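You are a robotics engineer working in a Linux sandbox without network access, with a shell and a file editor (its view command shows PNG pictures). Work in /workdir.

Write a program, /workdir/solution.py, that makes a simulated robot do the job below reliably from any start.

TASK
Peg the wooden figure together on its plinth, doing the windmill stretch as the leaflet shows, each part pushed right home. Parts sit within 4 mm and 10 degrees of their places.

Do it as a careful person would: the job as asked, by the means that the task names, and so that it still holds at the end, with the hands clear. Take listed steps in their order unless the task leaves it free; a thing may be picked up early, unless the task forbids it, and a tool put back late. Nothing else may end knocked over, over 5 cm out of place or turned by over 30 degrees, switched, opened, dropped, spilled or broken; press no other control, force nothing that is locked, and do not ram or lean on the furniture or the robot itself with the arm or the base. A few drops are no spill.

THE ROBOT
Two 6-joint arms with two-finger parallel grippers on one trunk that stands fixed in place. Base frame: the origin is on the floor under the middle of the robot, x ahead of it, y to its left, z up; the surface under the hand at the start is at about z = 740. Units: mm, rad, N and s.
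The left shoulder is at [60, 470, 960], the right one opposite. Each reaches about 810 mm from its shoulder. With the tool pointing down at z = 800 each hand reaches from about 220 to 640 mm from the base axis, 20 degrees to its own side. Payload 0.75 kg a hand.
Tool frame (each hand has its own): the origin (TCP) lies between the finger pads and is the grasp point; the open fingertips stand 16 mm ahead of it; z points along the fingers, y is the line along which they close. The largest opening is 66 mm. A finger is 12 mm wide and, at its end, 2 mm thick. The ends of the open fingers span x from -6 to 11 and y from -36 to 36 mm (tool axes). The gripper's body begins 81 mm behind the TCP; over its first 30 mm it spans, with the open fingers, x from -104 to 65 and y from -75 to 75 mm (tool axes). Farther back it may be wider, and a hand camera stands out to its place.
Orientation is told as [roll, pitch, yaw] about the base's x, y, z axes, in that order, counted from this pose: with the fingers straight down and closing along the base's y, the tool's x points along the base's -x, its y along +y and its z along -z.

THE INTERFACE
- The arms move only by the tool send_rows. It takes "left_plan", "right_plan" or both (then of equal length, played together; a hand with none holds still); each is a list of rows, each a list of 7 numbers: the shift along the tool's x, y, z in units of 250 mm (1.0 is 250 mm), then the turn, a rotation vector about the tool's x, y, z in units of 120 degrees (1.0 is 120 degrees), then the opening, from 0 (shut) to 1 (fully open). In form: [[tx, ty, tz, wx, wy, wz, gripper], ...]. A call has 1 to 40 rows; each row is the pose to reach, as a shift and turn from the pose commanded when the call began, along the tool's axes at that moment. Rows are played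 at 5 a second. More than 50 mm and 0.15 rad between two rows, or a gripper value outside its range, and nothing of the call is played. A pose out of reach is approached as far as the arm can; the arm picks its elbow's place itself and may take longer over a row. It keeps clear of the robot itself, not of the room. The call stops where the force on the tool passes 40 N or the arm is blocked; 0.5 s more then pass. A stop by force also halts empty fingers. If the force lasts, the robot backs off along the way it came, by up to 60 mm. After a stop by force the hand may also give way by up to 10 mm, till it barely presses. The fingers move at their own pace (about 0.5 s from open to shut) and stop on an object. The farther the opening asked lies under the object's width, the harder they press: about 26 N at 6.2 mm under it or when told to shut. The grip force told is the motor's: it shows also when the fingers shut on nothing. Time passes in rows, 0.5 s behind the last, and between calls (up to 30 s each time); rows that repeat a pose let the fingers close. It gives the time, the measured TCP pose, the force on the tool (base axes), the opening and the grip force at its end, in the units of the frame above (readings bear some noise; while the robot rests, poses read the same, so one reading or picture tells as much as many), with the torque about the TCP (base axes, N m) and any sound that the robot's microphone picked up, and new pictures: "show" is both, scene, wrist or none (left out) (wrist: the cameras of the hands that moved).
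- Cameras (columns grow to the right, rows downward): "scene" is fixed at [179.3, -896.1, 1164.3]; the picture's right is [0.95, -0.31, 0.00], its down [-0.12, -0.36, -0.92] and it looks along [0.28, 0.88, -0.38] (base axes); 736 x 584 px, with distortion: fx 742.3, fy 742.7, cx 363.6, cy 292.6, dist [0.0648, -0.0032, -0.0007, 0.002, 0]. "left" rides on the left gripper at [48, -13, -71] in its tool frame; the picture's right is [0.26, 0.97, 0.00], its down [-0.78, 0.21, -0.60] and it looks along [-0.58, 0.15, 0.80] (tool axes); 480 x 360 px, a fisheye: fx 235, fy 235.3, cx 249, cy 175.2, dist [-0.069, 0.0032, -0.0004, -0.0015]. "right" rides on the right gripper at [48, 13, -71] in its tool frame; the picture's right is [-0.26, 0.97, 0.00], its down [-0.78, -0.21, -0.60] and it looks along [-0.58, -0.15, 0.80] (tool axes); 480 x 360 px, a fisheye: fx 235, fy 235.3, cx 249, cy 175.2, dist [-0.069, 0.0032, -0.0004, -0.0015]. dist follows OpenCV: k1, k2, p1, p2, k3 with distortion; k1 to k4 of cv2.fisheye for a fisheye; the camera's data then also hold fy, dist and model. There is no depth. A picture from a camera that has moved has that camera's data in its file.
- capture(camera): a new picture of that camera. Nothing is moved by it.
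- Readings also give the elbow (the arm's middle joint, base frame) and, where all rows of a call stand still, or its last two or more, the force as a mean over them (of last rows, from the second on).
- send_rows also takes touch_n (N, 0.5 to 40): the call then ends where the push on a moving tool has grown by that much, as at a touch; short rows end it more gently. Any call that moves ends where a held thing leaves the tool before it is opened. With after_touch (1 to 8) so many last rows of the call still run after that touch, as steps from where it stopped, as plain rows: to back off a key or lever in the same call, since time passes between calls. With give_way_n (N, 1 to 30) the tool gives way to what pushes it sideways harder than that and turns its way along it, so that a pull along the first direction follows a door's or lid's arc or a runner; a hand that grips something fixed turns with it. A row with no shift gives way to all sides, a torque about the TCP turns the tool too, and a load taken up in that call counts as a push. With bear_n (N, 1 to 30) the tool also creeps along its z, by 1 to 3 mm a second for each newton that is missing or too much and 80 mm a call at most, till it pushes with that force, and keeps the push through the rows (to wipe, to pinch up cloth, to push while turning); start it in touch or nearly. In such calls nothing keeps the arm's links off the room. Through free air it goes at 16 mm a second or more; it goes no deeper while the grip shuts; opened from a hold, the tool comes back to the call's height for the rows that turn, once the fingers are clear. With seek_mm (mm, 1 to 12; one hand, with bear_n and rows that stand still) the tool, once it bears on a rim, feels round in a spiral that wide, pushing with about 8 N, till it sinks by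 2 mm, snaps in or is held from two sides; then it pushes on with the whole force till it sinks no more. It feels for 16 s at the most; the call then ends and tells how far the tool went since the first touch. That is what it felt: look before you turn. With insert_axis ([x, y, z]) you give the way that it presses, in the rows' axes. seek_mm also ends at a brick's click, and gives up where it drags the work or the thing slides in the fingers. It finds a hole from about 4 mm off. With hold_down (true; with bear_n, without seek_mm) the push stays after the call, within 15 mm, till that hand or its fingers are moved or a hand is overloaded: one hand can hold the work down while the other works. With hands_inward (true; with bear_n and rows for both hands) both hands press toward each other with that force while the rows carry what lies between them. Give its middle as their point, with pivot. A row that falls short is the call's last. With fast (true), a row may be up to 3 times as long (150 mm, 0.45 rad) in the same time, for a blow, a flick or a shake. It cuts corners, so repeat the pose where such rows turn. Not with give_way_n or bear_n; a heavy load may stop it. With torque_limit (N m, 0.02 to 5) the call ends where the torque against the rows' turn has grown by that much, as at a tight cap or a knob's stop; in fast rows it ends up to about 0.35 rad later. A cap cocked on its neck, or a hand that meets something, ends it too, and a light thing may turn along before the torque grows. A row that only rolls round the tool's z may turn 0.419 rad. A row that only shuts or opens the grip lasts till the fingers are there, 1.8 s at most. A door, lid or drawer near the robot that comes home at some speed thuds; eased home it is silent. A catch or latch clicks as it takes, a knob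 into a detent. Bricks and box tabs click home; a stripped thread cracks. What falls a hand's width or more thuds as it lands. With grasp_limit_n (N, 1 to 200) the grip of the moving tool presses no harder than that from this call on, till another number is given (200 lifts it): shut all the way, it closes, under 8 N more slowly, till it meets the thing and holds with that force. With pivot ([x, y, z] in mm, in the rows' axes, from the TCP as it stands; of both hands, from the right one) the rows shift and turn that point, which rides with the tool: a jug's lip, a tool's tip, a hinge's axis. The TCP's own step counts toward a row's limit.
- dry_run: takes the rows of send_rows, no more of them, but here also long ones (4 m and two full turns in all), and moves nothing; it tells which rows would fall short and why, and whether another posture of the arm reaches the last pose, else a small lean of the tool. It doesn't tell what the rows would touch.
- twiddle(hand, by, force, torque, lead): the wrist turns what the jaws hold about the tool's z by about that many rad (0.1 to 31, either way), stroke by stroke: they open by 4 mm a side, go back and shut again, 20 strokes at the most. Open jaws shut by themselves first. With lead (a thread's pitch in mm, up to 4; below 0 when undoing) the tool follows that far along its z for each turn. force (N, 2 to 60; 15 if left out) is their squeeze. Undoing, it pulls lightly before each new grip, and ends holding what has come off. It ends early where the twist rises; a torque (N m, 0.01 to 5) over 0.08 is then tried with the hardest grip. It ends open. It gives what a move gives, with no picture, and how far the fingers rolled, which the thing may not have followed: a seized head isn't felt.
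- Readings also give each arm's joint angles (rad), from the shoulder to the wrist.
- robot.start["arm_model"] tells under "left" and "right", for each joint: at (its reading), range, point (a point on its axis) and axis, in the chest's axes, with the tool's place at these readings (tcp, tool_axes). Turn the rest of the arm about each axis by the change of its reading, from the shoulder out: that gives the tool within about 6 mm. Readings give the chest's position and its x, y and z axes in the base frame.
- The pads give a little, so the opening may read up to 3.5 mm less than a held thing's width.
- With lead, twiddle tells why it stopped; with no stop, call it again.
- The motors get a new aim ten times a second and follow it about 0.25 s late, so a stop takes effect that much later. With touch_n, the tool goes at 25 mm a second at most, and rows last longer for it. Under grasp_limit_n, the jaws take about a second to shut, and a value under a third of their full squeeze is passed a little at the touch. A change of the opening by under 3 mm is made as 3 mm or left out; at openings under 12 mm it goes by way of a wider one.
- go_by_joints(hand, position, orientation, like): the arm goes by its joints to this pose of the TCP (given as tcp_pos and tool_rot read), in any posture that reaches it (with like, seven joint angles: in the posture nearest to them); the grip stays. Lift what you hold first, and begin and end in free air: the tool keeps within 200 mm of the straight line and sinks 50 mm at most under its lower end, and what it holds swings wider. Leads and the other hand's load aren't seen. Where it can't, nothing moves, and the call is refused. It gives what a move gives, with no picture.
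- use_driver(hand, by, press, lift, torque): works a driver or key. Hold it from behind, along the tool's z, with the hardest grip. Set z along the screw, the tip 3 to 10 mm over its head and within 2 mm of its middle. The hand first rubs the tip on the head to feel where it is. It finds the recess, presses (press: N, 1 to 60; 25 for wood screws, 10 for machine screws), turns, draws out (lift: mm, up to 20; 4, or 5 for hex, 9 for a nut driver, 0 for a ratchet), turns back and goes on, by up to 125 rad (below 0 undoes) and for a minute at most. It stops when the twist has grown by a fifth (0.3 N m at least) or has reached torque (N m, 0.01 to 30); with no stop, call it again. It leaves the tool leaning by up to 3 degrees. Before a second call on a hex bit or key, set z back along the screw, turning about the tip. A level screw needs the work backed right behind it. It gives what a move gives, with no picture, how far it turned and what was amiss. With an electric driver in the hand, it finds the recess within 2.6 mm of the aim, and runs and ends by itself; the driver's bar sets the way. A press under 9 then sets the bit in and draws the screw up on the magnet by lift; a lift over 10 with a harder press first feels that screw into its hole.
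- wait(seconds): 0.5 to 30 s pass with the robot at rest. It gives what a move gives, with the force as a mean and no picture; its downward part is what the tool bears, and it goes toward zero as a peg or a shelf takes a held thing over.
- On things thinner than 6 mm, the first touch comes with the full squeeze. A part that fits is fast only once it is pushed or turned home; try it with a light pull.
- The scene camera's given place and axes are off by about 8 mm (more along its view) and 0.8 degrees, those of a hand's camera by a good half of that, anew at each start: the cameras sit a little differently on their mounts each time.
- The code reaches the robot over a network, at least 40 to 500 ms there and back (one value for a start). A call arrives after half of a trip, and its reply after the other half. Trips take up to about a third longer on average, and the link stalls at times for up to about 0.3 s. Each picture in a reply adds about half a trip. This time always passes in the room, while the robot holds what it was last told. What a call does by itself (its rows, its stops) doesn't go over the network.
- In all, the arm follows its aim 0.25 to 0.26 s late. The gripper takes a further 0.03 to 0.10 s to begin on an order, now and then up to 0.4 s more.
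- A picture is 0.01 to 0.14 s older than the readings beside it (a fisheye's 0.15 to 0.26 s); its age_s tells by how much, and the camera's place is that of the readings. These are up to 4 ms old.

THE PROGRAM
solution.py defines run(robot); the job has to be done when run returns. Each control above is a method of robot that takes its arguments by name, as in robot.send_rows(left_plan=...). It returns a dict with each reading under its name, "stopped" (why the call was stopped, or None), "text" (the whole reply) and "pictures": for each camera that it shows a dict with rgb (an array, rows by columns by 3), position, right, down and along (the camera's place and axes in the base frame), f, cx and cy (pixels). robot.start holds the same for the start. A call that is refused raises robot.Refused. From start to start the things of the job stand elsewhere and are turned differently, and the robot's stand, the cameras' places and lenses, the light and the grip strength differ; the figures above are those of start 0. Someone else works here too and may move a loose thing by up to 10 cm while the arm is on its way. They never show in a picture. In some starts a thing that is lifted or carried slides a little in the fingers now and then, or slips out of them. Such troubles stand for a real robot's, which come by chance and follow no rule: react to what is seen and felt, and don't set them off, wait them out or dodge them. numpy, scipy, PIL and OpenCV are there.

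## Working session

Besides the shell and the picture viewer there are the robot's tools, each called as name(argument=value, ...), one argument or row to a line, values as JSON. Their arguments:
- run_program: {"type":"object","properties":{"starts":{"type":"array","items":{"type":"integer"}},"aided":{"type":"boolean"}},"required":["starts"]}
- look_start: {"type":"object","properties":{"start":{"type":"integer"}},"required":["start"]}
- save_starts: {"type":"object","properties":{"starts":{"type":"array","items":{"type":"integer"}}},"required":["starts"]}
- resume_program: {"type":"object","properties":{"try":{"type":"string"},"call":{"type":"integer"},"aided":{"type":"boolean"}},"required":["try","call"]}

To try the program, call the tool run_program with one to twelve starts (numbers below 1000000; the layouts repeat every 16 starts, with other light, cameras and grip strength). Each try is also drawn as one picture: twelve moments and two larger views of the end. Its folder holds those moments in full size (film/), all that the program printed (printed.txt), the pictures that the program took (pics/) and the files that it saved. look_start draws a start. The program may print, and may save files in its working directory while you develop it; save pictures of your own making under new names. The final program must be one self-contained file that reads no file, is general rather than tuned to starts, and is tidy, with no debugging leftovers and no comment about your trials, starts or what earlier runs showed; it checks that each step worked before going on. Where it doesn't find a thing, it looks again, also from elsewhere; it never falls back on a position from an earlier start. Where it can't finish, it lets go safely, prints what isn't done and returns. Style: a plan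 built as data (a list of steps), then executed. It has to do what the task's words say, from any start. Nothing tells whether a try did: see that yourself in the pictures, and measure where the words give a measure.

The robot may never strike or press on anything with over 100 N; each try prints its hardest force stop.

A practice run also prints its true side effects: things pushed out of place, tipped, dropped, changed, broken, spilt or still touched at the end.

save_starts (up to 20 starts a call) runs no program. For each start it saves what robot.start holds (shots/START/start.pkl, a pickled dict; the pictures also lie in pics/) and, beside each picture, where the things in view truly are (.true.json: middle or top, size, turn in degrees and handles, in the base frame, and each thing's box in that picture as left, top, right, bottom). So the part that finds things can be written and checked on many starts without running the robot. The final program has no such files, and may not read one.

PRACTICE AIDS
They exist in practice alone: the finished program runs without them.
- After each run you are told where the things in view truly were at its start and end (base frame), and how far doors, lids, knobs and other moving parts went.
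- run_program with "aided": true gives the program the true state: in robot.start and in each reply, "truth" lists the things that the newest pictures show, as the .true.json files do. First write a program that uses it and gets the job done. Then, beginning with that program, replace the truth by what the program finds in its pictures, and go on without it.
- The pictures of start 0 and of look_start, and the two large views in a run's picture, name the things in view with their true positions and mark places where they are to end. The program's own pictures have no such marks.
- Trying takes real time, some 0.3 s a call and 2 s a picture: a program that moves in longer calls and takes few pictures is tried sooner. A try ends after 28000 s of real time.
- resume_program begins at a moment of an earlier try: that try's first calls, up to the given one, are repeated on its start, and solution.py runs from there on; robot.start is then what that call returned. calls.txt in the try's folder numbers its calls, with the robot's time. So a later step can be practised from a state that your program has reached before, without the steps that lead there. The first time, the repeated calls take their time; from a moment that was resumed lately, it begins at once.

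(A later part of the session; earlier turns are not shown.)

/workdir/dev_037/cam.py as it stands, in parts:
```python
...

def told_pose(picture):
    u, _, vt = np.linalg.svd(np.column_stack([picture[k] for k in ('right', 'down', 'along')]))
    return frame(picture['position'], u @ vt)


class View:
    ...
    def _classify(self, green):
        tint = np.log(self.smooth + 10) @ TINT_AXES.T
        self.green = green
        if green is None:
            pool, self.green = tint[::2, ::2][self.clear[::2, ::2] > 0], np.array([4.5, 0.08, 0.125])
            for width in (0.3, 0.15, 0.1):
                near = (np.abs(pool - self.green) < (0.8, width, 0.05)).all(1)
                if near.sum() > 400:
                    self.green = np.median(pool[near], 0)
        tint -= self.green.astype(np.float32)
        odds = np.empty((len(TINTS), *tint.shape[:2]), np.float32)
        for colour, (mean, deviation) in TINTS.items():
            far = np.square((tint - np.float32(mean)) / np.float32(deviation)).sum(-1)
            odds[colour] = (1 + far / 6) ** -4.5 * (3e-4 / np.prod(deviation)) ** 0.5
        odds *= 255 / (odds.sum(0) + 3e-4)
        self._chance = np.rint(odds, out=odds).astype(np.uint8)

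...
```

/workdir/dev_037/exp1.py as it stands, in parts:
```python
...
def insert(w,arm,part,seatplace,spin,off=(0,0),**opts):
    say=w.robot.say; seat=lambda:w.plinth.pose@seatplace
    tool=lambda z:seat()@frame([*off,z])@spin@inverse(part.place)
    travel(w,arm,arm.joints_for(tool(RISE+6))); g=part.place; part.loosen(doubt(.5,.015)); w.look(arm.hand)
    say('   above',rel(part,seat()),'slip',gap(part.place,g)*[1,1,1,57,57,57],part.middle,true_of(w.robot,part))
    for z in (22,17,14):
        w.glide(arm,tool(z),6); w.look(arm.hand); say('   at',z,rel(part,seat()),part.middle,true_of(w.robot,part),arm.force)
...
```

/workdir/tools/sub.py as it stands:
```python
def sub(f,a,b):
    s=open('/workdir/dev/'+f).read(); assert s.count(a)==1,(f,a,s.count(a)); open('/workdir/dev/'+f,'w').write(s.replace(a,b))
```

```bash
cd /workdir; cat tools/sub.py; python3 - <<'E'
import sys; sys.path.insert(0,'tools')
from sub import sub
sub('cam.py','''        self.green = green
        if green is None:
            pool, self.green = tint[::2, ::2][self.clear[::2, ::2] > 0], np.array([4.5, 0.08, 0.125])
            for width in (0.3, 0.15, 0.1):
                near = (np.abs(pool - self.green) < (0.8, width, 0.05)).all(1)
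                if near.sum() > 400:
                    self.green = np.median(pool[near], 0)
''','''        self.green = green
        if green is None:
            pool = tint[::2, ::2][self.clear[::2, ::2] > 0]
            grey = peak(pool, (5.1, 0.12, 0.024), [(0.8, 0.25, 0.045), (0.8, 0.15, 0.03), (0.8, 0.1, 0.03)])
            self.green = peak(pool, (4.65, grey[1] - 0.05, grey[2] + 0.104), [(0.8, 0.15, 0.04), (0.8, 0.1, 0.04)])
''')
sub('cam.py','''def told_pose(''','''def peak(tints, guess, windows):
    """The middle of the crowd of tints about the guess, sought in ever narrower windows; the guess if there is none."""
    for window in windows:
        near = (np.abs(tints - guess) < window).all(1)
        if near.sum() > 400:
            guess = np.median(tints[near], 0)
    return np.array(guess)


def told_pose(''')
E
python3 tools/build.py; python3 tools/boardtest.py 2>&1 | awk '{ if ($3<0.5||$5<0.5||$7<0.5||$9<0.5) print }'
```

```text
def sub(f,a,b):
    s=open('/workdir/dev/'+f).read(); assert s.count(a)==1,(f,a,s.count(a)); open('/workdir/dev/'+f,'w').write(s.replace(a,b))
2486 lines
5 l 0.70  r 0.41  board 0.66 plinth 0.77 [ 6.8 -0.8] 2s
7 l 0.79  r 0.74  board 0.61 plinth 0.44 [ 0.9 -1.4] 2s
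9 l 0.34  r 0.77  board 0.75 plinth 0.50 [15.4  5.3] 2s
12 l 0.75  r 0.72  board 0.60 plinth 0.46 [-18.6   6.3] 2s
1000 l 0.71  r 0.47  board 0.72 plinth 0.72 [-4.5 -2.4] 2s
1004 l 0.73  r 0.52  board 0.73 plinth 0.48 [ 3.1 -3.5] 2s
1005 l 0.75  r 0.65  board 0.48 plinth 0.71 [14.5 -1.7] 2s
1006 l 0.67  r 0.81  board 0.81 plinth 0.49 [ -3.2 -20.5] 2s
1010 l 0.79  r 0.77  board 0.26 plinth 0.74 [ -0.4 -13.6] 2s
1020 l 0.48  r 0.68  board 0.47 plinth 0.63 [11.4 -1.7] 2s
1022 l 0.72  r 0.67  board 0.82 plinth 0.46 [ 1.1 -4.3] 2s
1030 l 0.75  r 0.47  board 0.61 plinth 0.65 [11.5  6.6] 2s
1037 l 0.62  r 0.75  board 0.49 plinth 0.78 [ -4.3 -13. ] 2s
```

save_starts(
  starts=[1039,1040,1041,1042,1043,1044,1045,1046,1047,1048,1049,1050,1051,1052,1053,1054,1055,1056,1057,1058],
)

```text
shots/1039: start.pkl, pics/000_scene.true.json, pics/000_right.true.json, pics/000_left.true.json
shots/1040: start.pkl, pics/000_scene.true.json, pics/000_right.true.json, pics/000_left.true.json
shots/1041: start.pkl, pics/000_scene.true.json, pics/000_right.true.json, pics/000_left.true.json
shots/1042: start.pkl, pics/000_scene.true.json, pics/000_right.true.json, pics/000_left.true.json
shots/1043: start.pkl, pics/000_scene.true.json, pics/000_right.true.json, pics/000_left.true.json
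shots/1044: start.pkl, pics/000_scene.true.json, pics/000_right.true.json, pics/000_left.true.json
shots/1045: start.pkl, pics/000_scene.true.json, pics/000_right.true.json, pics/000_left.true.json
shots/1046: start.pkl, pics/000_scene.true.json, pics/000_right.true.json, pics/000_left.true.json
shots/1047: start.pkl, pics/000_scene.true.json, pics/000_right.true.json, pics/000_left.true.json
shots/1048: start.pkl, pics/000_scene.true.json, pics/000_right.true.json, pics/000_left.true.json
shots/1049: start.pkl, pics/000_scene.true.json, pics/000_right.true.json, pics/000_left.true.json
shots/1050: start.pkl, pics/000_scene.true.json, pics/000_right.true.json, pics/000_left.true.json
shots/1051: start.pkl, pics/000_scene.true.json, pics/000_right.true.json, pics/000_left.true.json
shots/1052: start.pkl, pics/000_scene.true.json, pics/000_right.true.json, pics/000_left.true.json
shots/1053: start.pkl, pics/000_scene.true.json, pics/000_right.true.json, pics/000_left.true.json
shots/1054: start.pkl, pics/000_scene.true.json, pics/000_right.true.json, pics/000_left.true.json
shots/1055: start.pkl, pics/000_scene.true.json, pics/000_right.true.json, pics/000_left.true.json
shots/1056: start.pkl, pics/000_scene.true.json, pics/000_right.true.json, pics/000_left.true.json
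shots/1057: start.pkl, pics/000_scene.true.json, pics/000_right.true.json, pics/000_left.true.json
shots/1058: start.pkl, pics/000_scene.true.json, pics/000_right.true.json, pics/000_left.true.json
```

save_starts(
  starts=[1059,1060,1061,1062,1063,1064,1065,1066,1067,1068,1069,1070,1071,1072,1073,1074,1075,1076,1077,1078],
)

```text
shots/1059: start.pkl, pics/000_scene.true.json, pics/000_right.true.json, pics/000_left.true.json
shots/1060: start.pkl, pics/000_scene.true.json, pics/000_right.true.json, pics/000_left.true.json
shots/1061: start.pkl, pics/000_scene.true.json, pics/000_right.true.json, pics/000_left.true.json
shots/1062: start.pkl, pics/000_scene.true.json, pics/000_right.true.json, pics/000_left.true.json
shots/1063: start.pkl, pics/000_scene.true.json, pics/000_right.true.json, pics/000_left.true.json
shots/1064: start.pkl, pics/000_scene.true.json, pics/000_right.true.json, pics/000_left.true.json
shots/1065: start.pkl, pics/000_scene.true.json, pics/000_right.true.json, pics/000_left.true.json
shots/1066: start.pkl, pics/000_scene.true.json, pics/000_right.true.json, pics/000_left.true.json
shots/1067: start.pkl, pics/000_scene.true.json, pics/000_right.true.json, pics/000_left.true.json
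shots/1068: start.pkl, pics/000_scene.true.json, pics/000_right.true.json, pics/000_left.true.json
shots/1069: start.pkl, pics/000_scene.true.json, pics/000_right.true.json, pics/000_left.true.json
shots/1070: start.pkl, pics/000_scene.true.json, pics/000_right.true.json, pics/000_left.true.json
shots/1071: start.pkl, pics/000_scene.true.json, pics/000_right.true.json, pics/000_left.true.json
shots/1072: start.pkl, pics/000_scene.true.json, pics/000_right.true.json, pics/000_left.true.json
shots/1073: start.pkl, pics/000_scene.true.json, pics/000_right.true.json, pics/000_left.true.json
shots/1074: start.pkl, pics/000_scene.true.json, pics/000_right.true.json, pics/000_left.true.json
shots/1075: start.pkl, pics/000_scene.true.json, pics/000_right.true.json, pics/000_left.true.json
shots/1076: start.pkl, pics/000_scene.true.json, pics/000_right.true.json, pics/000_left.true.json
shots/1077: start.pkl, pics/000_scene.true.json, pics/000_right.true.json, pics/000_left.true.json
shots/1078: start.pkl, pics/000_scene.true.json, pics/000_right.true.json, pics/000_left.true.json
```

```bash
cd /workdir; python3 tools/boardtest.py $(seq 1039 1078) 2>&1 | awk '{ if ($3<0.45||$5<0.45||$7<0.45||$9<0.45) print }'; cat dev/room.py dev/holds.py
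```

```text
1043 l 0.67  r 0.41  board 0.61 plinth 0.68 [ 4.8 -0.3] 1s
1068 moves
1074 l 0.40  r 0.78  board 0.29 plinth 0.66 [ 2.8 -2.5] 2s
from world import *

# ---------------------------------------------------------------- keeping clear

ROOMY, CRUISE, INSET, STAND_FRONT = 22, 168, 80, 190
SKINS = {kind: thinned(shape.points, 7) for kind, shape in SHAPES.items() if kind != 'board'}


def surroundings(world, points, slim):
    """Distance from the table, the leaflets behind the board, the things beside it and the robot's stand."""
    x, y, z = np.moveaxis(carry(inverse(world.board.pose), points), -1, 0)
    over_board = (np.abs(x - BOARD_MIDDLE[0]) < BOARD_HALF[0] + 3) & (np.abs(y - BOARD_MIDDLE[1]) < BOARD_HALF[1] + 3)
    ground = np.where(over_board, z, z + BOARD_THICKNESS)
    leaflets = 0.87 * (215 + 60 * slim + 0.55 * z - x)
    beside = np.maximum(y + 345 + 60 * slim, z - 45)
    stand = np.maximum(points[..., 0] - STAND_FRONT, points[..., 2] - 840)
    return np.minimum(np.minimum(ground, leaflets), np.minimum(beside, stand))


def room_from(things, points, radii):
    """The least distance of each set of balls from these things."""
    room = np.full(points.shape[:-1], ROOMY + 5.0)
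    for thing in things:
        local = carry(inverse(thing.pose), points)
        near = np.maximum(thing.shape.low - local, local - thing.shape.high).max(-1) - radii < ROOMY + 5
        if near.any():
            room[near] = np.minimum(room[near], thing.shape.distance(local[near]) - np.broadcast_to(radii, near.shape)[near])
    return room.min(-1)


def room_for(world, things, points, radii):
    return np.minimum((surroundings(world, points, radii == 0) - radii).min(-1), room_from(things, points, radii))


def standing(world, *but):
    """The things that no hand holds."""
    return [thing for thing in world.things if thing not in but and not isinstance(thing.carrier, Arm)]


def room_between(points, radii, others, other_radii):
    big, other_big = radii > 0, other_radii > 0
    others = np.concatenate([others[other_big], thinned(others[~other_big], 25)])
    other_radii = np.r_[other_radii[other_big], np.full(len(others) - other_big.sum(), 14)]
    keep = big | (np.arange(len(radii)) % 4 == 0)
    far = cdist(points[:, keep].reshape(-1, 3), others) - other_radii
    return (far.min(1).reshape(len(points), -1) - radii[keep]).min(1)


def with_load(arm, q, opening, load):
    points, radii = arm.balls(q, opening)
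    if load is not None:
        kind, grip = load
        points = np.concatenate([points, carry(arm.pose_at(q) @ grip, SKINS[kind])], 1)
        radii = np.r_[radii, np.zeros(len(SKINS[kind]))]
    return points, radii


def kind_held(arm):
    return None if arm.held is None else arm.held.kind


def load_of(arm):
    return None if arm.held is None else (arm.held.kind, arm.held.place)


def room_of(world, arm, q):
    """The room that the arm and its load have in each posture, the other arm standing as it does."""
    other = world.other(arm)
    points, radii = with_load(arm, q, arm.opening, load_of(arm))
    others, other_radii = with_load(other, other.q[None], other.opening, load_of(other))
    return np.minimum(room_for(world, standing(world), points, radii), room_between(points, radii, others[0], other_radii) - 15)


# ---------------------------------------------------------------- routes

JOINT_REACH = np.array([600, 600, 450, 200, 230, 110])


def way_length(a, b):
    return np.linalg.norm((b - a) * JOINT_REACH, axis=-1)


def inward(world, points):
    """The level shifts that bring these points over the inner part of the board, where what falls stays on the table."""
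    local = carry(inverse(world.board.pose), points)[..., :2] - BOARD_MIDDLE
    return (np.clip(local, INSET - BOARD_HALF, BOARD_HALF - INSET) - local) @ world.board.pose[:3, :2].T


def ways_out(world, arm, q):
    """Postures with the tool drawn up and back from where q has it, and, with a load, in over the board."""
    tool = arm.pose_at(q)
    shifts = [np.array([0, 0, up]) - back * tool[:3, 2] for back in (0, 50, 110) for up in (0, 50, 95, 140, 200)]
    shift = inward(world, tool[:3, 3])
    if arm.held is not None and shift.any():
        shifts += [np.array([0, 0, up]) + share * shift for share in (0.5, 1) for up in (0, 25, 50, 95, 140)]
    return [way for way in arm.joints_for(shifted(tool, np.array(shifts[1:]))) if joint_margin(way) > -0.05]


def tucked(world, arm, q):
    """Roomy postures with the shoulder angle of q: some close by, and some in which the shoulder can lift."""
    sizes = world.rng.uniform(0.2, 1, (1500, 1)) * (0.25, 0, 0.3, 0.9, 0.8, 0.4)
    near = np.clip(q + world.rng.normal(size=sizes.shape) * sizes, JOINT_LOW, JOINT_HIGH)
    near[:, 1], postures = q[1], []
    for weight in (0, 4000):
        best = near[np.argsort(way_length(near, q) + weight * overload(near, kind_held(arm)))[:200:2]]
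        postures.extend(best[room_of(world, arm, best) > ROOMY][::2][:10])
    return postures


def way_costs(world, arm, postures, strain):
    """The cost of going straight from each posture to each other one, the shoulder lifting no more overload than strain."""
    def awkwardness(q):
        at = arm.pose_at(q)[..., :3, 3]
        height = at[..., 2] - hang - world.board.pose[2, 3]
        exposure = np.maximum(0, height - CRUISE) / 30 + np.linalg.norm(inward(world, at), axis=-1) * np.abs(height + 20) / 300
        return np.maximum(0, CRUISE - height) / 20 + exposure * (arm.held is not None)

    hang = 0 if arm.held is None else arm.pose[2, 3] - carry(arm.held.pose, SKINS[arm.held.kind])[:, 2].min()
    a, b = np.broadcast_arrays(postures[:, None], postures)
    ends = awkwardness(postures)
    awkward = (ends[:, None] + ends + 4 * awkwardness((a + b) / 2)) / 6
    toil = np.max([overload(q, kind_held(arm)) for q in (a, (a + b) / 2, b)], 0) * ((a - b)[..., 1] > 0.01)
    return np.where(toil > strain, np.inf, way_length(a, b) * (1 + awkward) + 20000 * toil + 60)


def route(world, arm, goal):
    """Corners of a clear joint path to the goal: above the parts, tight only near its ends, and easy on the shoulder."""
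    start, rng = arm.q, world.rng
    at_start, at_goal = room_of(world, arm, np.array([start, goal]))

    def is_clear(a, b):
        q = np.linspace(a, b, int(way_length(a, b) / 14) + 2)
        needed = np.minimum(at_start + 0.15 * way_length(q, start), at_goal + 0.15 * way_length(q, goal)) - 3
        needed = np.minimum(needed, ROOMY)
        return all((room_of(world, arm, q[i::3]) >= needed[i::3]).all() for i in range(min(3, len(q))))

    nodes, clear, blocked = [start, goal, *ways_out(world, arm, start), *ways_out(world, arm, goal)], set(), set()
    for extra, strain in ((0, 0.2), (20, 0.2), (20, 0.25), (40, 0.4), (80, 0.6), (100, np.inf)):
        for end in (start, goal):
            if overload(end, kind_held(arm)) > 0:
                nodes.extend(tucked(world, arm, end))
        if extra:
            centres = np.linspace(start, goal, 5)[rng.integers(5, size=extra * 2)] - (0, 0.35, 0, 0, 0, 0)
            fresh = np.clip(centres + rng.normal(size=centres.shape) * (0.3, 0.35, 0.4, 0.4, 0.4, 0.4), JOINT_LOW, JOINT_HIGH)
            nodes.extend(fresh[room_of(world, arm, fresh) > ROOMY][:extra])
        postures = np.array(nodes)
        costs = way_costs(world, arm, postures, strain)
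        for _ in range(100 + 6 * extra):
            for pair in blocked:
                costs[pair] = costs[pair[::-1]] = np.inf
            far, before = dijkstra(costs.T, indices=1, return_predecessors=True)
            if np.isinf(far[0]):
                break
            order = [0]
            while order[-1] != 1:
                order.append(before[order[-1]])
            for pair in zip(order[:-1], order[1:]):
                if pair not in clear and not is_clear(*postures[list(pair)]):
                    blocked.add(pair)
                    break
                clear.add(pair)
            else:
                return postures[order[1:]]
    raise Trouble(f'there is no clear way for the {arm.hand} arm')


def travel(world, arm, goal):
    world.move(arm, route(world, arm, goal), 26 if arm.held else 36, rest=2, corners=True)
from room import *

# ---------------------------------------------------------------- ways to hold the parts

UP = np.array([0, 0, 1.0])
DOWN = np.diag([-1.0, 1, -1])
PAD, SHALLOW, TIP = np.array([[2, 0, 5], [3, 0, 10], [3.6, 0, 12]])
BACK, RISE, SWEEP = 50, 32, 45


class Hold:
    """Where the tool stands in a part's frame, how wide the part is there, and how ill it suits pegging."""

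    def __init__(self, at, width, tilt, cost, heading=0, flip=False, pad=PAD, spare=18):
        R = rot_z(np.radians(heading)) @ rot_y(-np.radians(tilt)) @ DOWN @ rot_z(np.pi * flip)
        self.tool, self.width, self.cost = frame(at - R @ pad, R), width, cost
        self.opening = min(FULL_OPENING, width + spare)
        self.tilt, self.flip, self.at = tilt, flip, at
        self.risk = 2 * flip + 4 * np.isinf(cost) + (18 - spare) / 2


def holds_at(at, width, tilts, best, extra=0, heading=0, pad=PAD):
    return [Hold(at, width, tilt, extra + abs(tilt - best) / 12 + 3 * flip, heading, flip, pad)
            for tilt in tilts for flip in (False, True)]


def holds_by_peg(height, headings=(0,), tilts=(10, 30, 45, 60)):
    """Holds with the fingertips on the peg that a part has on top: good for carrying only."""
    return [Hold((0, 0, height + 8.2), 8, tilt, np.inf, heading, pad=TIP) for tilt in tilts for heading in headings]


def holds_of_trunk():
    """The trunk widens toward its weight, so the fingertips' leading corners go as far along it as they open."""
    return [Hold((33, 0, 50), 64.7, tilt, abs(tilt - 30) / 12 + 3 * flip, 0, flip, np.array([8.8 if flip else -1.6, 0, 16]))
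            for tilt in (15, 25, 35, 45, 55) for flip in (False, True)]


HOLDS = {
    'shoe': holds_at((-2, 0, 16.5), 29, range(-45, 46, 15), 35) + holds_by_peg(24, range(0, 360, 20)),
    'shin': holds_at((0, 0, 46), 31, range(0, 121, 15), 45) + holds_by_peg(66),
    'thigh': holds_at((0, 0, 48), 40, range(0, 121, 15), 45) + holds_by_peg(70),
    'hip block': holds_at((0, 0, 19), 46, range(0, 51, 10), 30, heading=90) + holds_by_peg(34, range(0, 180, 20)),
    'pegged arm': (holds_at((0, 0, 66), 22, range(45, 106, 15), 60) + holds_at((0, 0, 114), 26, range(15, 76, 15), 60, 3)
                   + holds_at((0, 0, 66), 22, range(45, 106, 15), 60, 2, pad=SHALLOW)),
    'trunk': holds_of_trunk(),
    'wristband arm': (holds_at((0, 0, 62), 22, range(45, 106, 15), 60)
                      + holds_at((0, 0, 62), 22, range(45, 106, 15), 60, 2, pad=SHALLOW)),
    'head': holds_at((0, 0, 26), 42, range(0, 106, 15), 30),
}


def holds_across(kind, heights):
    """Shallow holds across a round part that lies."""
    loft = SHAPES[kind].lofts[0]
    widths = 2 * np.interp(heights, loft.levels, loft.outlines[:, 0, 0])
    kinds = [(range(45, 151, 15), 0, SHALLOW, 18), (range(45, 151, 8), 0, TIP, 12), (range(49, 151, 8), 5, TIP, 12)]
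    return [Hold((0, 0, z), width, tilt, np.inf, heading, False, pad, spare)
            for z, width in zip(heights, widths) for tilts, heading, pad, spare in kinds for tilt in tilts]


def holds_on_faces(at, width, pointing):
    """Holds with the fingertips on the underside and the top of a part that lies on its side."""
    holds = [Hold((0, 0, 0), width, tilt, np.inf, 0, flip, TIP) for tilt in range(-45, 46, 15) for flip in (False, True)]
    for hold in holds:
        hold.tool = frame(at, rot_z(np.radians(pointing - 90)) @ rot_x(np.pi / 2)) @ hold.tool
    return holds


# Further holds, which only serve to pick up a part that has fallen.
AROUND = range(0, 360, 15)
RIGHTING_HOLDS = {
    'shoe': (holds_at((-2, 0, 10), 30, range(60, 301, 20), 0, pad=SHALLOW) + holds_by_peg(24, AROUND, (75, 90, 105, 120))
             + holds_on_faces((0, 9.5, 12), 24, -90) + holds_on_faces((0, -9.5, 12), 24, 90)),
    'shin': holds_across('shin', (8, 30, 46, 60)),
    'thigh': holds_across('thigh', (10, 28, 46, 62)),
    'hip block': (holds_at((0, 0, 12), 45, range(60, 181, 15), 0, heading=90, pad=SHALLOW)
                  + holds_at((0, 0, 12), 45, range(105, 166, 15), 0, heading=-90, pad=SHALLOW)
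                  + holds_by_peg(34, AROUND[:12], (75, 90, 105))
                  + [hold for y in (-16, 16) for side in (-1, 1) for hold in holds_on_faces((10 * side, y, 17), 34, 90 + 90 * side)]),
    'pegged arm': holds_across('pegged arm', (8, 36, 66, 92, 120)),
    'trunk': holds_by_peg(106, AROUND, (30, 50, 70, 90)) + [
        Hold((0, 0, 6), 32, tilt, np.inf, heading, pad=TIP) for tilt in (120, 140, 160, 180) for heading in AROUND[::2]],
    'wristband arm': holds_across('wristband arm', (14, 38, 62, 90, 109)),
    'head': holds_across('head', (22,)),
}
RESTS = {kind: frame([0, 0, 7.45], rot_y(np.radians(28.85))) if kind == 'trunk' else np.eye(4) for kind in HOLDS}
SPINS = {kind: frame(R=rot_z(np.arange(count) * 2 * np.pi / count))
         for kind in HOLDS for count in [36 if kind in ROUND else 2 if kind == 'hip block' else 1]}


def reach_costs(arm, kind, tools, way, daring=0):
    """The postures for coming, holding and lifting at each of these tool frames, and how awkward they are."""
    shifts = [np.zeros(3), -tools[..., :3, 2] * BACK, way * RISE]
    q = arm.joints_for(np.stack([shifted(tools, shift) for shift in shifts], -3))
    margin, toil = joint_margin(q).min(-1), overload(q[..., 2, :], kind)
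    costs = 20 * np.maximum(0, 0.3 - margin) + 0.5 * np.abs(q[..., 0, 3]) + 0.2 * np.abs(q[..., 0, 5]) + 10 * toil * (1 + toil / 2)
    return q, np.where((margin > -0.08 * daring) & (np.ptp(q, axis=-2).max(-1) < 0.8), costs, np.inf)


def stance(world, things, arm, kind, tools, opening, way, daring=0):
    """The cost and the index of the best of these tool frames for taking or leaving a part among the things.

    With daring, up to 1, it may do with less room and go nearer to the ends of the arm's reach.
    """
    q, costs = reach_costs(arm, kind, tools, way, daring)
    best, least = (np.inf, None), 2 - 5 * daring
    for i in np.argsort(costs):
        if costs[i] >= best[0]:
            break
        points, radii = arm.balls(np.concatenate([q[i], (q[i, :1] + q[i, 1:]) / 2]), opening)
        palm, fingers = radii > 0, points[:, radii == 0]
        room = room_for(world, things, points[:, palm], radii[palm]).min() - 3
        if room > least and room_for(world, things, fingers, 0).min() > least:
            room = min(room, room_for(world, things, fingers + 7 * UP, 0).min() + 3)
            best = min(best, (costs[i] + 10 * (max(0, 15 - room) / 12) ** 2, i), key=lambda found: found[0])
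    return best


def free_rests(world, things, kind, rest):
    """Poses in which such a part can rest like this on the board among the things, and how hemmed in it is there."""
    rest = shifted(rest, -carry(rest, SHAPES[kind].centre) * (1, 1, 0))
    turns = np.radians(np.arange(0, 360 / len(SPINS[kind]) if rest[2, 2] > 0.99 else 360, 20))
    spots = np.stack(np.meshgrid(np.arange(-125, 180, 20), np.arange(-280, 281, 20), 0), -1).reshape(-1, 1, 3)
    places = (frame(spots, rot_z(turns)) @ rest).reshape(-1, 4, 4)
    foot = thinned(SKINS[kind][carry(rest, SKINS[kind])[:, 2] < 9], 8)
    low = carry(places, foot)[..., :2]
    inside = (BOARD_HALF - np.abs(low - BOARD_MIDDLE)).min((1, 2)) > 5
    off_stubs = SHAPES[kind].distance(carry(inverse(places), np.c_[STUBS, np.full(len(STUBS), 5)])).min(1) > 10
    poses = world.board.pose @ places[inside & off_stubs]
    skin, others = thinned(SKINS[kind], 14), [thing for thing in things if thing is not world.board]
    room = np.concatenate([np.minimum(room_from(things, carry(shifted(some, 12 * UP), skin), 0), room_from(others, carry(some, foot), 0))
                           for some in np.array_split(poses, 40)])
    return poses[room > 8], np.maximum(0, 16 - room[room > 8]) / 3


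def falling_risk(world, things, points, radius):
    """How likely a part of this size that tips over at each of these points is to hit something or leave the board."""
    edge = (BOARD_HALF - np.abs(carry(inverse(world.board.pose), points)[:, :2] - BOARD_MIDDLE)).min(1)
    others = np.concatenate([carry(thing.pose, thinned(SKINS[thing.kind], 20)) for thing in things if thing is not world.board])
    return np.maximum(0, 40 + radius - np.minimum(edge, cdist(points[:, :2], others[:, :2]).min(1))) / 5


class Leg:
    """One carry: this arm takes the part by this hold to its seat if final, and else to the rest or any free spot."""

    def __init__(self, part, arm, hold, spin, rest=None, final=False):
        self.part, self.arm, self.hold, self.spin, self.rest, self.final = part, arm, hold, spin, rest, final


def plan_hold(world, part, things, holds, rate, daring=0):
    """The best way to take the part where it is, by one of these holds as rate() prices them, if there is one."""
    best, spins = (np.inf, None), SPINS[part.kind]
    for hold in sorted(holds, key=rate):
        for arm in world.arms.values():
            extra = rate(hold) + 6 * world.failed_grips.count((arm, hold))
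            if extra < best[0]:
                tools, way = part.pose @ spins @ hold.tool, UP * (part.carrier is world.board)
                cost, i = stance(world, things, arm, part.kind, tools, hold.opening, way, daring)
                if cost + extra < best[0]:
                    best = cost + extra, Leg(part, arm, hold, spins[i])
    return best[1]


def plan_righting(world, part, things, daring=0):
    """A way to take a fallen part so that the hand can turn it as nearly upright as may be, if there is one."""
    def rate(hold):
        return 8 * max(0.9, slant(-(RESTS[part.kind] @ hold.tool)[:3, 2])) + hold.risk / 2

    fallen = slant(part.pose[:3, 2]) > 0.65
    return plan_hold(world, part, things, HOLDS[part.kind] + RIGHTING_HOLDS[part.kind], rate, daring) if fallen else None


class Shove:
    """A sweep of this arm's shut fingers from a tool frame, given in the part's frame, along a shift."""

    def __init__(self, part, arm, tool, shift):
        self.part, self.arm, self.tool, self.shift = part, arm, tool, shift


def plan_shove(world, part, things):
    """A way to shove a part that cannot be taken toward the robot and away from the things, if there is one."""
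    rng, skin, count = world.rng, carry(part.pose, SKINS[part.kind]), 300
    ways = rot_z(rng.uniform(0, 2 * np.pi, count))[:, :, 0]
    rooms = room_from(things, skin + ways[:, None, None] * np.linspace(0, SWEEP, 5)[:, None, None] + 5 * UP, 0)
    after = carry(inverse(world.board.pose), part.middle + SWEEP * ways)[:, :2]
    others = np.concatenate([carry(thing.pose, SKINS[thing.kind]) for thing in things if thing is not world.board])
    gains = (np.minimum(cdist(part.middle + SWEEP * ways, others).min(1), 90) - SWEEP * ways[:, 0] + rng.normal(0, 8, count)
             - 3 * np.maximum(0, np.abs(after - BOARD_MIDDLE) - BOARD_HALF + 40).sum(1))
    for i in sorted(np.flatnonzero(rooms.min(1) > min(rooms[0, 0], 2) - 1), key=lambda i: -gains[i]):
        for arm in list(world.arms.values()) * 6:
            x, y, _ = part.middle - arm.shoulder
            R = rot_z(np.arctan2(y, x) + rng.normal(0, 0.5)) @ rot_y(-rng.uniform(0, 1.1)) @ DOWN @ rot_z(rng.normal(0, 0.7))
            spot = (part.middle + skin[rng.integers(len(skin))]) / 2
            tools = frame(spot - R @ (4, 0, 16) - ways[i] * np.arange(0, 70, 3)[:, None], R)
            fingers = carry(tools, hand_balls(0)[len(PALM):, :3])
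            tool = tools[np.argmax(room_from([part], fingers, 0) > 5)]
            q = arm.joints_for(shifted(tool, np.r_[-BACK * R[:, 2:].T, -20 * R[:, 2:].T, np.outer((0, 0.5, 1), ways[i] * SWEEP)]))
            if joint_margin(q).min() > 0.02 and np.ptp(q, axis=0).max() < 0.8:
                points, radii = arm.balls(q, 0)
                if min(room_for(world, things, points, radii).min(), room_from([part], points[:3], radii).min()) > 3:
                    return Shove(part, arm, inverse(part.pose) @ tool, ways[i] * SWEEP)
    return None


def plan_carry(world, part, seat, now, later=None, avoid=()):
    """The cost and the legs of the best way to bring the part to its seat.

    It is taken from among the things of now. With later, it is first put by, away from the points to avoid,
    to be fetched from among those things.
    """
    grips = [(arm, hold) for arm in world.arms.values() for hold in HOLDS[part.kind]]
    around = now if later is None else now + [thing for thing in later if thing not in now]
    rests, hemmed = free_rests(world, around, part.kind, RESTS[part.kind])
    poses = np.concatenate([[part.pose, seat], rests])
    ways = np.array([UP, seat[:3, 2]] + [UP] * len(rests))
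    spins = SPINS[part.kind]
    costs = np.array([reach_costs(arm, part.kind, poses[:, None] @ spins @ hold.tool, ways[:, None])[1].min(1)
                      for arm, hold in grips])
    extras = np.zeros_like(costs) + [[hold.risk / 2] for _, hold in grips]
    extras[:, 0] += [6 * world.failed_grips.count(grip) for grip in grips]
    extras[:, 1] += [hold.cost for _, hold in grips]
    extras[:, 2:] += 5 + hemmed + np.maximum(0, 150 - cdist(rests[:, :3, 3], np.reshape(avoid, (-1, 3)))).sum(1) / 3
    chosen = {}
    for _ in range(1500):
        total, path = cheapest(costs + extras, later is not None)
        if np.isinf(total):
            break
        unchecked = [edge for edge in path[:1] + path[::-1] if edge not in chosen]
        if not unchecked:
            return total, [Leg(part, *grips[grip], spins[chosen[grip, start]], poses[end], end == 1)
                           for (grip, start), (_, end) in zip(path[::2], path[1::2])]
        for grip, at in unchecked:
            arm, hold = grips[grip]
            things = now if at == 0 else around if at > 1 else later or now
            tools = poses[at] @ spins @ hold.tool
            costs[grip, at], chosen[grip, at] = stance(world, things, arm, part.kind, tools, hold.opening, ways[at])
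            if np.isinf(costs[grip, at]):
                break
    return np.inf, []


def cheapest(costs, by_a_rest):
    """The best path of (grip, pose) pairs from pose 0 to pose 1, through up to two of the other poses."""
    taken, history, best = costs[:, 0], [], (np.inf, [])
    for legs in range(1, 4 if costs.shape[1] > 2 else 2):
        if legs > 1:
            left = taken[:, None] + costs[:, 2:]
            again = left.min(0) + costs[:, 2:]
            history.append((left, again))
            taken = again.min(1)
        grip = np.argmin(taken + costs[:, 1])
        total, path = taken[grip] + costs[grip, 1], [(grip, 1)]
        for left, again in reversed(history):
            rest = np.argmin(again[grip])
            path = [(np.argmin(left[:, rest]), rest + 2), (grip, rest + 2)] + path
            grip = path[0][0]
        if total < best[0] and (legs > 1 or not by_a_rest):
            best = total, [(grip, 0)] + path
    return best
```

```bash
cd /workdir; cat dev/handle.py
```

```text
from find import *

# ---------------------------------------------------------------- taking and setting down


def watch(world, part, *cameras):
    """Looks at the part, and seeks it close by if it is not where it was believed to be; tells whether it was seen."""
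    views = world.look(*cameras)
    share, count = world.seen(part)
    if share > 0.4 or count <= 10:
        return True
    pose, found = refit(world, views, part, [part.pose])
    if found < max(0.33, share + 0.1):
        return share > 0.25
    world.belief.retract()
    part.put(part.carrier, pose, doubt(2, 0.04))
    world.absorb(views)
    return True


def expect(world, part, *cameras):
    if not watch(world, part, *cameras):
        if part.carrier is world.board:
            world.things.remove(part)
        raise Trouble(f'the {part.kind} is not where it should be')


def steer(world, arm, part, goal, within, tries):
    """Goes to the tool frame that goal() gives, looking and correcting till it is this near."""
    for attempt in range(tries):
        middle = part.middle
        if attempt:
            world.inch(arm, goal(), 0.035)
        else:
            world.glide(arm, goal(), 8)
        expect(world, part, arm.hand)
        if np.linalg.norm(part.middle - middle) > 6:
            raise Trouble(f'the {part.kind} gave way to the hand')
        shift, angle = stride(arm.pose, goal())
        if shift + 30 * angle < within:
            break


def approach(world, arm, part, place, opening):
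    """Brings the tool, opened this wide, to this frame on the part."""
    def tool(back):
        return part.pose @ place @ frame([0, 0, -back])

    park(world, world.other(arm))
    arm.opening_asked = opening
    planned = tool(BACK)
    travel(world, arm, arm.joints_for(planned))
    part.loosen(doubt([1.5, 1.5, 0.3], [0.01, 0.01, 0.04]))
    expect(world, part, arm.hand)
    shift, angle = stride(planned, tool(BACK))
    if shift + 50 * angle > 15:
        raise Trouble(f'the {part.kind} lies otherwise than it seemed')
    steer(world, arm, part, lambda: tool(22), 3.5, 3)
    steer(world, arm, part, lambda: tool(0), 1.8, 4)


def shove(world, plan):
    """Shoves a part along; where it ends up has to be found anew."""
    arm = plan.arm
    approach(world, arm, plan.part, plan.tool, 0)
    world.things.remove(plan.part)
    world.inch(arm, shifted(arm.pose, plan.shift))
    world.glide(arm, shifted(arm.pose @ frame([0, 0, -BACK]), -plan.shift / 4))
    park(world, arm)


def grasp(world, leg):
    arm, hold, part = leg.arm, leg.hold, leg.part
    approach(world, arm, part, leg.spin @ hold.tool, hold.opening)
    world.set_fingers(arm, 0)
    world.set_fingers(arm, 0)
    if not (-1.6 if hold.width > 60 else -5) < arm.opening - hold.width < 4:
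        raise Trouble(f'the fingers missed the {part.kind}')
    arm.held, arm.taken_from = part, part.carrier
    part.put(arm, part.pose, doubt(2, 0.04))
    expect(world, part, arm.hand)


def hoist(world, arm, goal):
    """Raises the tool to the goal, without the shoulder if that is overloaded."""
    world.inch(arm, goal, np.inf if overload(arm.q, kind_held(arm)) else 0)


def lift(world, arm, way=UP):
    """Draws the held part straight off what it stands on."""
    start = arm.pose
    for far in (3, 7, 12):
        world.inch(arm, shifted(start, far * way))
    arm.taken_from = None
    hoist(world, arm, shifted(start, RISE * way))


def take(world, leg):
    """Grasps the part and lifts it till it hangs free, also if it swings in the fingers."""
    arm, part = leg.arm, leg.part
    grasp(world, leg)
    lift(world, arm)
    for _ in range(7):
        part.loosen(doubt(1.5, 0.04))
        watch(world, part, arm.hand)
        if carry(part.pose, SKINS[part.kind])[:, 2].min() > world.board.pose[2, 3] + 10:
            break
        hoist(world, arm, shifted(arm.pose, 20 * UP))


def holding(part, pose):
    """The tool frame that puts the held part in this pose."""
    return pose @ inverse(part.place)


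def mouth_from(part, pose):
    """Where the part's mouth is, counted from where it would be in this pose."""
    return carry(part.pose - pose, mouth_of(part.kind))


def bring_over(world, arm, goal, way):
    """Carries the held part over the pose that goal() gives, turned about its hole as suits the arm; gives that turn."""
    part, spins = arm.held, SPINS[arm.held.kind]
    _, best = stance(world, standing(world), arm, part.kind, holding(part, goal() @ spins), arm.opening + 12, way, daring=1)
    if best is None:
        raise Trouble(f'the {part.kind} lies badly in the hand')
    travel(world, arm, arm.joints_for(holding(part, shifted(goal(), way * (RISE + 6)) @ spins[best])))
    part.loosen(doubt(2, 0.05))
    watch(world, part, arm.hand, 'scene')
    return spins[best]


def hover(world, arm, pose, within):
    """Inches the held part to the pose till the readings put it there."""
    for _ in range(4):
        miss = mouth_from(arm.held, pose)
        if np.linalg.norm(miss * (1, 1, 0.4)) < within and stride(arm.held.pose, pose)[1] < 0.04:
            break
        world.inch(arm, holding(arm.held, pose))


def line_up(world, arm, goal, height, within):
    """Brings the held part to this height over the pose that goal() gives; tells whether it was seen there.

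    The shoulder is set first, well above, to the angle that it should have where the part touches down.
    """
    part = arm.held

    def tool(above):
        return holding(part, shifted(goal(), (height + above) * UP))

    for attempt in range(6):
        askew = stride(arm.pose_at(arm.joints_near(tool(-3), arm.q[1])), tool(-3))[1] > 0.012 * (1 + attempt ** 2 / 4)
        if askew:
            world.move(arm, [arm.joints_near(tool(8), world.line(arm, tool(-3))[-1, 1])], 6)
        else:
            hover(world, arm, shifted(goal(), (height + 1.5) * UP), 2 * within)
        before = mouth_from(part, goal())
        part.loosen(doubt(0.4, 0.008))
        seen = watch(world, part, arm.hand, 'scene')
        if not askew and np.linalg.norm(mouth_from(part, goal()) - before) < 2 * within:
            break
    hover(world, arm, shifted(goal(), height * UP), within)
    return seen


def lower(world, arm, pose, heights):
    """Inches the held part down to these heights over the pose, till something stops it; gives the height reached."""
    for height in heights:
        lead = world.inch(arm, holding(arm.held, shifted(pose, height * UP)))
        reached = mouth_from(arm.held, pose)[2]
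        if reached > height + 2.3:
            arm.slack = lead
            break
    return reached


def let_go(world, arm, carrier, pose, deviations):
    """Opens the hand and draws it off; the part is left about at this pose."""
    part, wide = arm.held, arm.opening > 60
    world.set_fingers(arm, arm.opening + 16)
    part.put(carrier, pose, deviations)
    arm.held = arm.taken_from = None
    if wide:
        # The fingers barely clear the trunk: they slide down and along it, to where it is narrower, before they rise.
        start = arm.pose
        for shift in ((-5, 0, -8), (-16, 0, -6), (-18, 0, 10)):
            world.inch(arm, shifted(start, pose[:3, :3] @ shift))
        hoist(world, arm, shifted(arm.pose, (BACK - 10) * UP))
    else:
        world.glide(arm, arm.pose @ frame([0, 0, -BACK]))
    return part


def set_down(world, arm, pose):
    place = inverse(world.board.pose) @ pose
    place = place @ bring_over(world, arm, lambda: world.board.pose @ place, UP)
    line_up(world, arm, lambda: world.board.pose @ place, 6, 1.5)
    lower(world, arm, world.board.pose @ place, (2, -1, -3))
    place[:2, 3] = (inverse(world.board.pose) @ arm.held.pose)[:2, 3]
    part = let_go(world, arm, world.board, world.board.pose @ place, STANDING if place[2, 2] > 0.99 else doubt(2, 0.04))
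    expect(world, part, arm.hand)


def spare_rest(world, arm, daring):
    """A free spot for the held part: as it should stand, or as nearly so as the hand can, to tip over by itself."""
    part, things, best = arm.held, standing(world), (np.inf, None)
    pointing = holding(part, RESTS[part.kind])[:3, 2]
    for angle in (0, np.pi / 2) if part.kind in ROUND else np.arange(0, slant(-pointing) + 0.15, 0.15):
        rest = frame(R=turn(angle * unit(np.cross(UP, pointing)))) @ RESTS[part.kind]
        height = 12 * max(0, daring - 1) - carry(rest, part.shape.points)[:, 2].min()
        rests, extras = free_rests(world, things, part.kind, shifted(rest, height * UP))
        if angle or daring > 1:
            extras += 60 * angle + falling_risk(world, things, carry(rests, part.shape.centre), part.shape.radius)
        tools = holding(part, rests[:, None] @ SPINS[part.kind])
        costs = reach_costs(arm, part.kind, tools, UP)[1].min(1, initial=np.inf) + extras
        for i in np.argsort(costs)[:150]:
            if costs[i] >= best[0]:
                break
            cost = stance(world, things, arm, part.kind, tools[i], arm.opening + 16, UP, min(daring, 1))[0] + extras[i]
            best = min(best, (cost, rests[i]), key=lambda found: found[0])
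    return best[1]


def put_away(world, arm):
    """Sets the held part down on a free spot; if need be with little room, or from just above the board."""
    for daring in (0, 0.7, 1.5, 2.5):
        rest = spare_rest(world, arm, daring)
        if rest is not None:
            return set_down(world, arm, rest)
    raise Trouble(f'there is no place for the {arm.held.kind}')


def clear_hand(world, arm):
    """Empties the hand and takes it aside."""
    part = arm.held
    if part is not None:
        world.set_fingers(arm, 0)
        if arm.opening < EMPTY:
            world.things.remove(part)
            arm.held = arm.taken_from = None
        elif arm.taken_from is not None:
            let_go(world, arm, arm.taken_from, part.pose, doubt(2, 0.04))
        else:
            if room_from(standing(world), carry(part.pose, SKINS[part.kind]), 0) < 8:
                on_neck = part.kind == 'head' and part.middle[2] > world.board.pose[2, 3] + 150
                lift(world, arm, part.pose[:3, 2] if on_neck else UP)
            put_away(world, arm)
    if arm.opening_asked == 0:
        world.set_fingers(arm, arm.opening + 24)
    if room_of(world, arm, arm.q[None])[0] < 15:
        back_off(world, arm)
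    park(world, arm)


def let_down(world, arm):
    """The last resort: lowers what the hand holds till it touches something, and leaves it there."""
    depth = carry(arm.held.pose, SKINS[arm.held.kind])[:, 2].min() - world.board.pose[2, 3] + 20
    world.send(arm, arm.rows(arm.q, world.line(arm, shifted(arm.pose, -min(depth, 380) * UP))), touch_n=8)
    let_go(world, arm, world.board, arm.held.pose, doubt(5, 0.1))


def back_off(world, arm):
    """Draws the empty hand out of a tight place, straight back if that is clear."""
    ways = unit([-arm.pose[:3, 2], UP - arm.pose[:3, 2], UP])
    postures = arm.joints_for(shifted(arm.pose, ways[:, None] * np.linspace(8, BACK, 4)[:, None]))
    rooms = [room_of(world, arm, q).mean() if joint_margin(q).min() > -0.1 else -np.inf for q in postures]
    best = np.argmax(np.array(rooms) + (4, 2, 0))
    if np.isfinite(rooms[best]):
        world.move(arm, postures[best], 8)
        world.look(arm.hand, 'scene')


# ---------------------------------------------------------------- pegging


def nearest_spin(kind, pose, seat):
    """The seat, turned about its peg as such a part in this pose is, as far as it may be turned."""
    seats = seat @ SPINS[kind]
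    return seats[np.argmax((seats[:, :3, :3] * pose[:3, :3]).sum((1, 2)))]


def off_seat(kind, pose, seat):
    """How far the holes of such a part stand proud of their pegs' feet, how far aside, and by how many radians it leans."""
    place = inverse(nearest_spin(kind, pose, seat)) @ pose
    shifts = carry(place, HOLES[kind]) - HOLES[kind]
    return shifts[:, 2].max(), np.linalg.norm(shifts[:, :2], axis=1).max(), np.linalg.norm(place[:2, 2])


def is_home(kind, pose, seat):
    proud, aside, lean = off_seat(kind, pose, seat)
    return abs(proud) < 3 and aside < 3.5 and lean < 0.11


def next_aim(misses):
    """Where a peg most likely stands, counted from where it is seen, after the hole has missed it at these points."""
    spots = np.mgrid[-3:3.1:0.25, -3:3.1:0.25].reshape(2, -1).T

    def catches(points):
        return 0.85 * np.exp(-(cdist(np.reshape(points, (-1, 2)), spots) / 1.1) ** 4)

    odds = np.exp(-np.square(spots).sum(1) / 2.5) * np.prod(1 - catches(misses), 0)
    return np.r_[spots[np.argmax(catches(spots) @ odds)], 0]


def push_home(world, arm, seat, aim=0):
    """Lowers the held part along its peg, presses it down and eases off; tells whether it is home."""
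    part = arm.held
    lower(world, arm, shifted(seat(), aim), (3, 0, -1.5))
    eased = arm.q + arm.slack
    world.follow(arm, eased + np.array([0, 2, 4, 4, 4, 0, 0])[:, None] * arm.strain(-UP))
    part.loosen(doubt(1.5, 0.04))
    world.plinth.loosen(doubt([0.3, 0.3, 0], [0, 0, 0.002]))
    expect(world, part, arm.hand, 'scene')
    proud, aside, _ = off_seat(part.kind, part.pose, seat())
    return proud < 4 and aside < 5


def draw_up(world, arm, seat):
    """Draws the held part up till it is clear of its peg."""
    part = arm.held
    start, proud = part.pose, min(PEG_LENGTH, mouth_from(part, seat())[2])
    for far in np.arange(PEG_LENGTH + 4 - proud, 0, -5)[::-1]:
        world.inch(arm, holding(part, shifted(start, far * UP)))
    arm.taken_from = None


def fit_upright(world, arm, seat):
    """Feels for the upright peg with light touches, and pushes the held part home on it."""
    part, misses = arm.held, []
    for _ in range(12):
        aim = next_aim(misses)
        if not line_up(world, arm, lambda: shifted(seat(), aim), PEG_LENGTH + 2.5, 0.5):
            raise Trouble(f'the {part.kind} is not to be seen in the hand')
        entered = lower(world, arm, shifted(seat(), aim), [PEG_LENGTH - 5]) < PEG_LENGTH - 2.3
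        misses.append(mouth_from(part, seat())[:2])
        if entered and push_home(world, arm, seat, aim):
            return
        draw_up(world, arm, seat)
    raise Trouble(f'the {part.kind} does not go on')


def watch_neck(world, arm):
    """Looks at the held head and at the figure, which sways at the least push; gives the frame of its neck."""
    arm.held.loosen(doubt(0.3, 0.015))
    for part in world.figure():
        if part.kind != 'shoe':
            part.loosen(doubt([2, 1, 0.3], 0.006 if part.kind in ('trunk', 'wristband arm') else 0.02))
    expect(world, arm.held, arm.hand, 'scene')
    return next(part.pose @ NECK for part in world.figure() if part.kind == 'trunk')


def face_neck(world, arm, seat):
    """Brings the hole of the held head exactly before the neck."""
    head = arm.held
    world.glide(arm, holding(head, seat() @ frame([0, 0, NECK_LENGTH + 8])), 6)
    for _ in range(7):
        neck = watch_neck(world, arm)
        proud, aside, _ = off_seat('head', head.pose, neck)
        if aside < 0.7 and proud < NECK_LENGTH + 5.5:
            break
        world.inch(arm, holding(head, frame(carry(neck, [0, 0, NECK_LENGTH + 3]), seat()[:3, :3])), 0.06, 40)


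def slide_along(world, arm, seat, end):
    """Slides the held head along the neck till it is this far from home; tells whether it got there.

    Where it binds, the figure gives way; the head is then eased round about till the figure springs back.
    """
    head, neck, binds = arm.held, watch_neck(world, arm), 0
    proud = off_seat('head', head.pose, neck)[0]
    way, line = np.sign(end - proud), (inverse(seat()) @ neck)[:2, 3] * (proud > NECK_LENGTH)
    for _ in range(22):
        easing = rot_z(2.4 * binds - 2.4)[:2, :2] @ (inverse(seat()[:3, :3]) @ UP)[:2] * min(binds, 1 + binds / 12)
        depth = way * min(way * off_seat('head', head.pose, seat())[0] + 4, way * proud + 7, way * end + 2)
        world.inch(arm, holding(head, seat() @ frame([*(line + easing), depth])), 0.06, 40)
        neck = watch_neck(world, arm)
        before, proud = proud, off_seat('head', head.pose, neck)[0]
        if way * (end - proud) < 0.6 or (way * (end - proud) < 1.6 and binds > 1):
            return True
        binds = binds + 1 if way * (proud - before) < 1 else 0
    return False


def draw_off_neck(world, arm, seat):
    slide_along(world, arm, seat, NECK_LENGTH + 3)
    arm.taken_from = None


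def fit_head(world, arm, seat):
    for _ in range(3):
        face_neck(world, arm, seat)
        if slide_along(world, arm, seat, 0):
            return
        draw_off_neck(world, arm, seat)
    raise Trouble('the head does not go on')


def leave_home(world, arm, seat):
    """Lets the part go on its seat and looks at it."""
    part = let_go(world, arm, world.plinth, seat(), doubt(2, 0.03))
    expect(world, part, arm.hand, 'scene')
    if is_home(part.kind, part.pose, seat()):
        part.put(world.plinth, seat(), doubt(0.3, 0.004) * (1 + 3 * (part.kind == 'head')))


def peg_on(world, arm, place):
    """Pegs the held part at this place on the plinth."""
    def seat():
        return world.plinth.pose @ place

    place = place @ bring_over(world, arm, seat, seat()[:3, 2])
    if follow_plinth(world):
        place = place @ bring_over(world, arm, seat, seat()[:3, 2])
    (fit_head if arm.held.kind == 'head' else fit_upright)(world, arm, seat)
    leave_home(world, arm, seat)


def reseat(world, leg, place, bare):
    """Takes hold of a built part that leans or stands proud, and brings it home with all that it is pegged to."""
    def seat():
        return world.plinth.pose @ place

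    arm, part = leg.arm, leg.part
    grasp(world, leg)
    place = inverse(world.plinth.pose) @ nearest_spin(part.kind, part.pose, seat())
    if part.kind == 'head':
        home, draw_off = slide_along(world, arm, seat, 0), draw_off_neck
    else:
        world.glide(arm, holding(part, shifted(seat(), max(0, mouth_from(part, seat())[2]) * UP)), 3)
        home, draw_off = push_home(world, arm, seat), draw_up
    if home or not bare:
        leave_home(world, arm, seat)
    else:
        draw_off(world, arm, seat)
        peg_on(world, arm, place)
```

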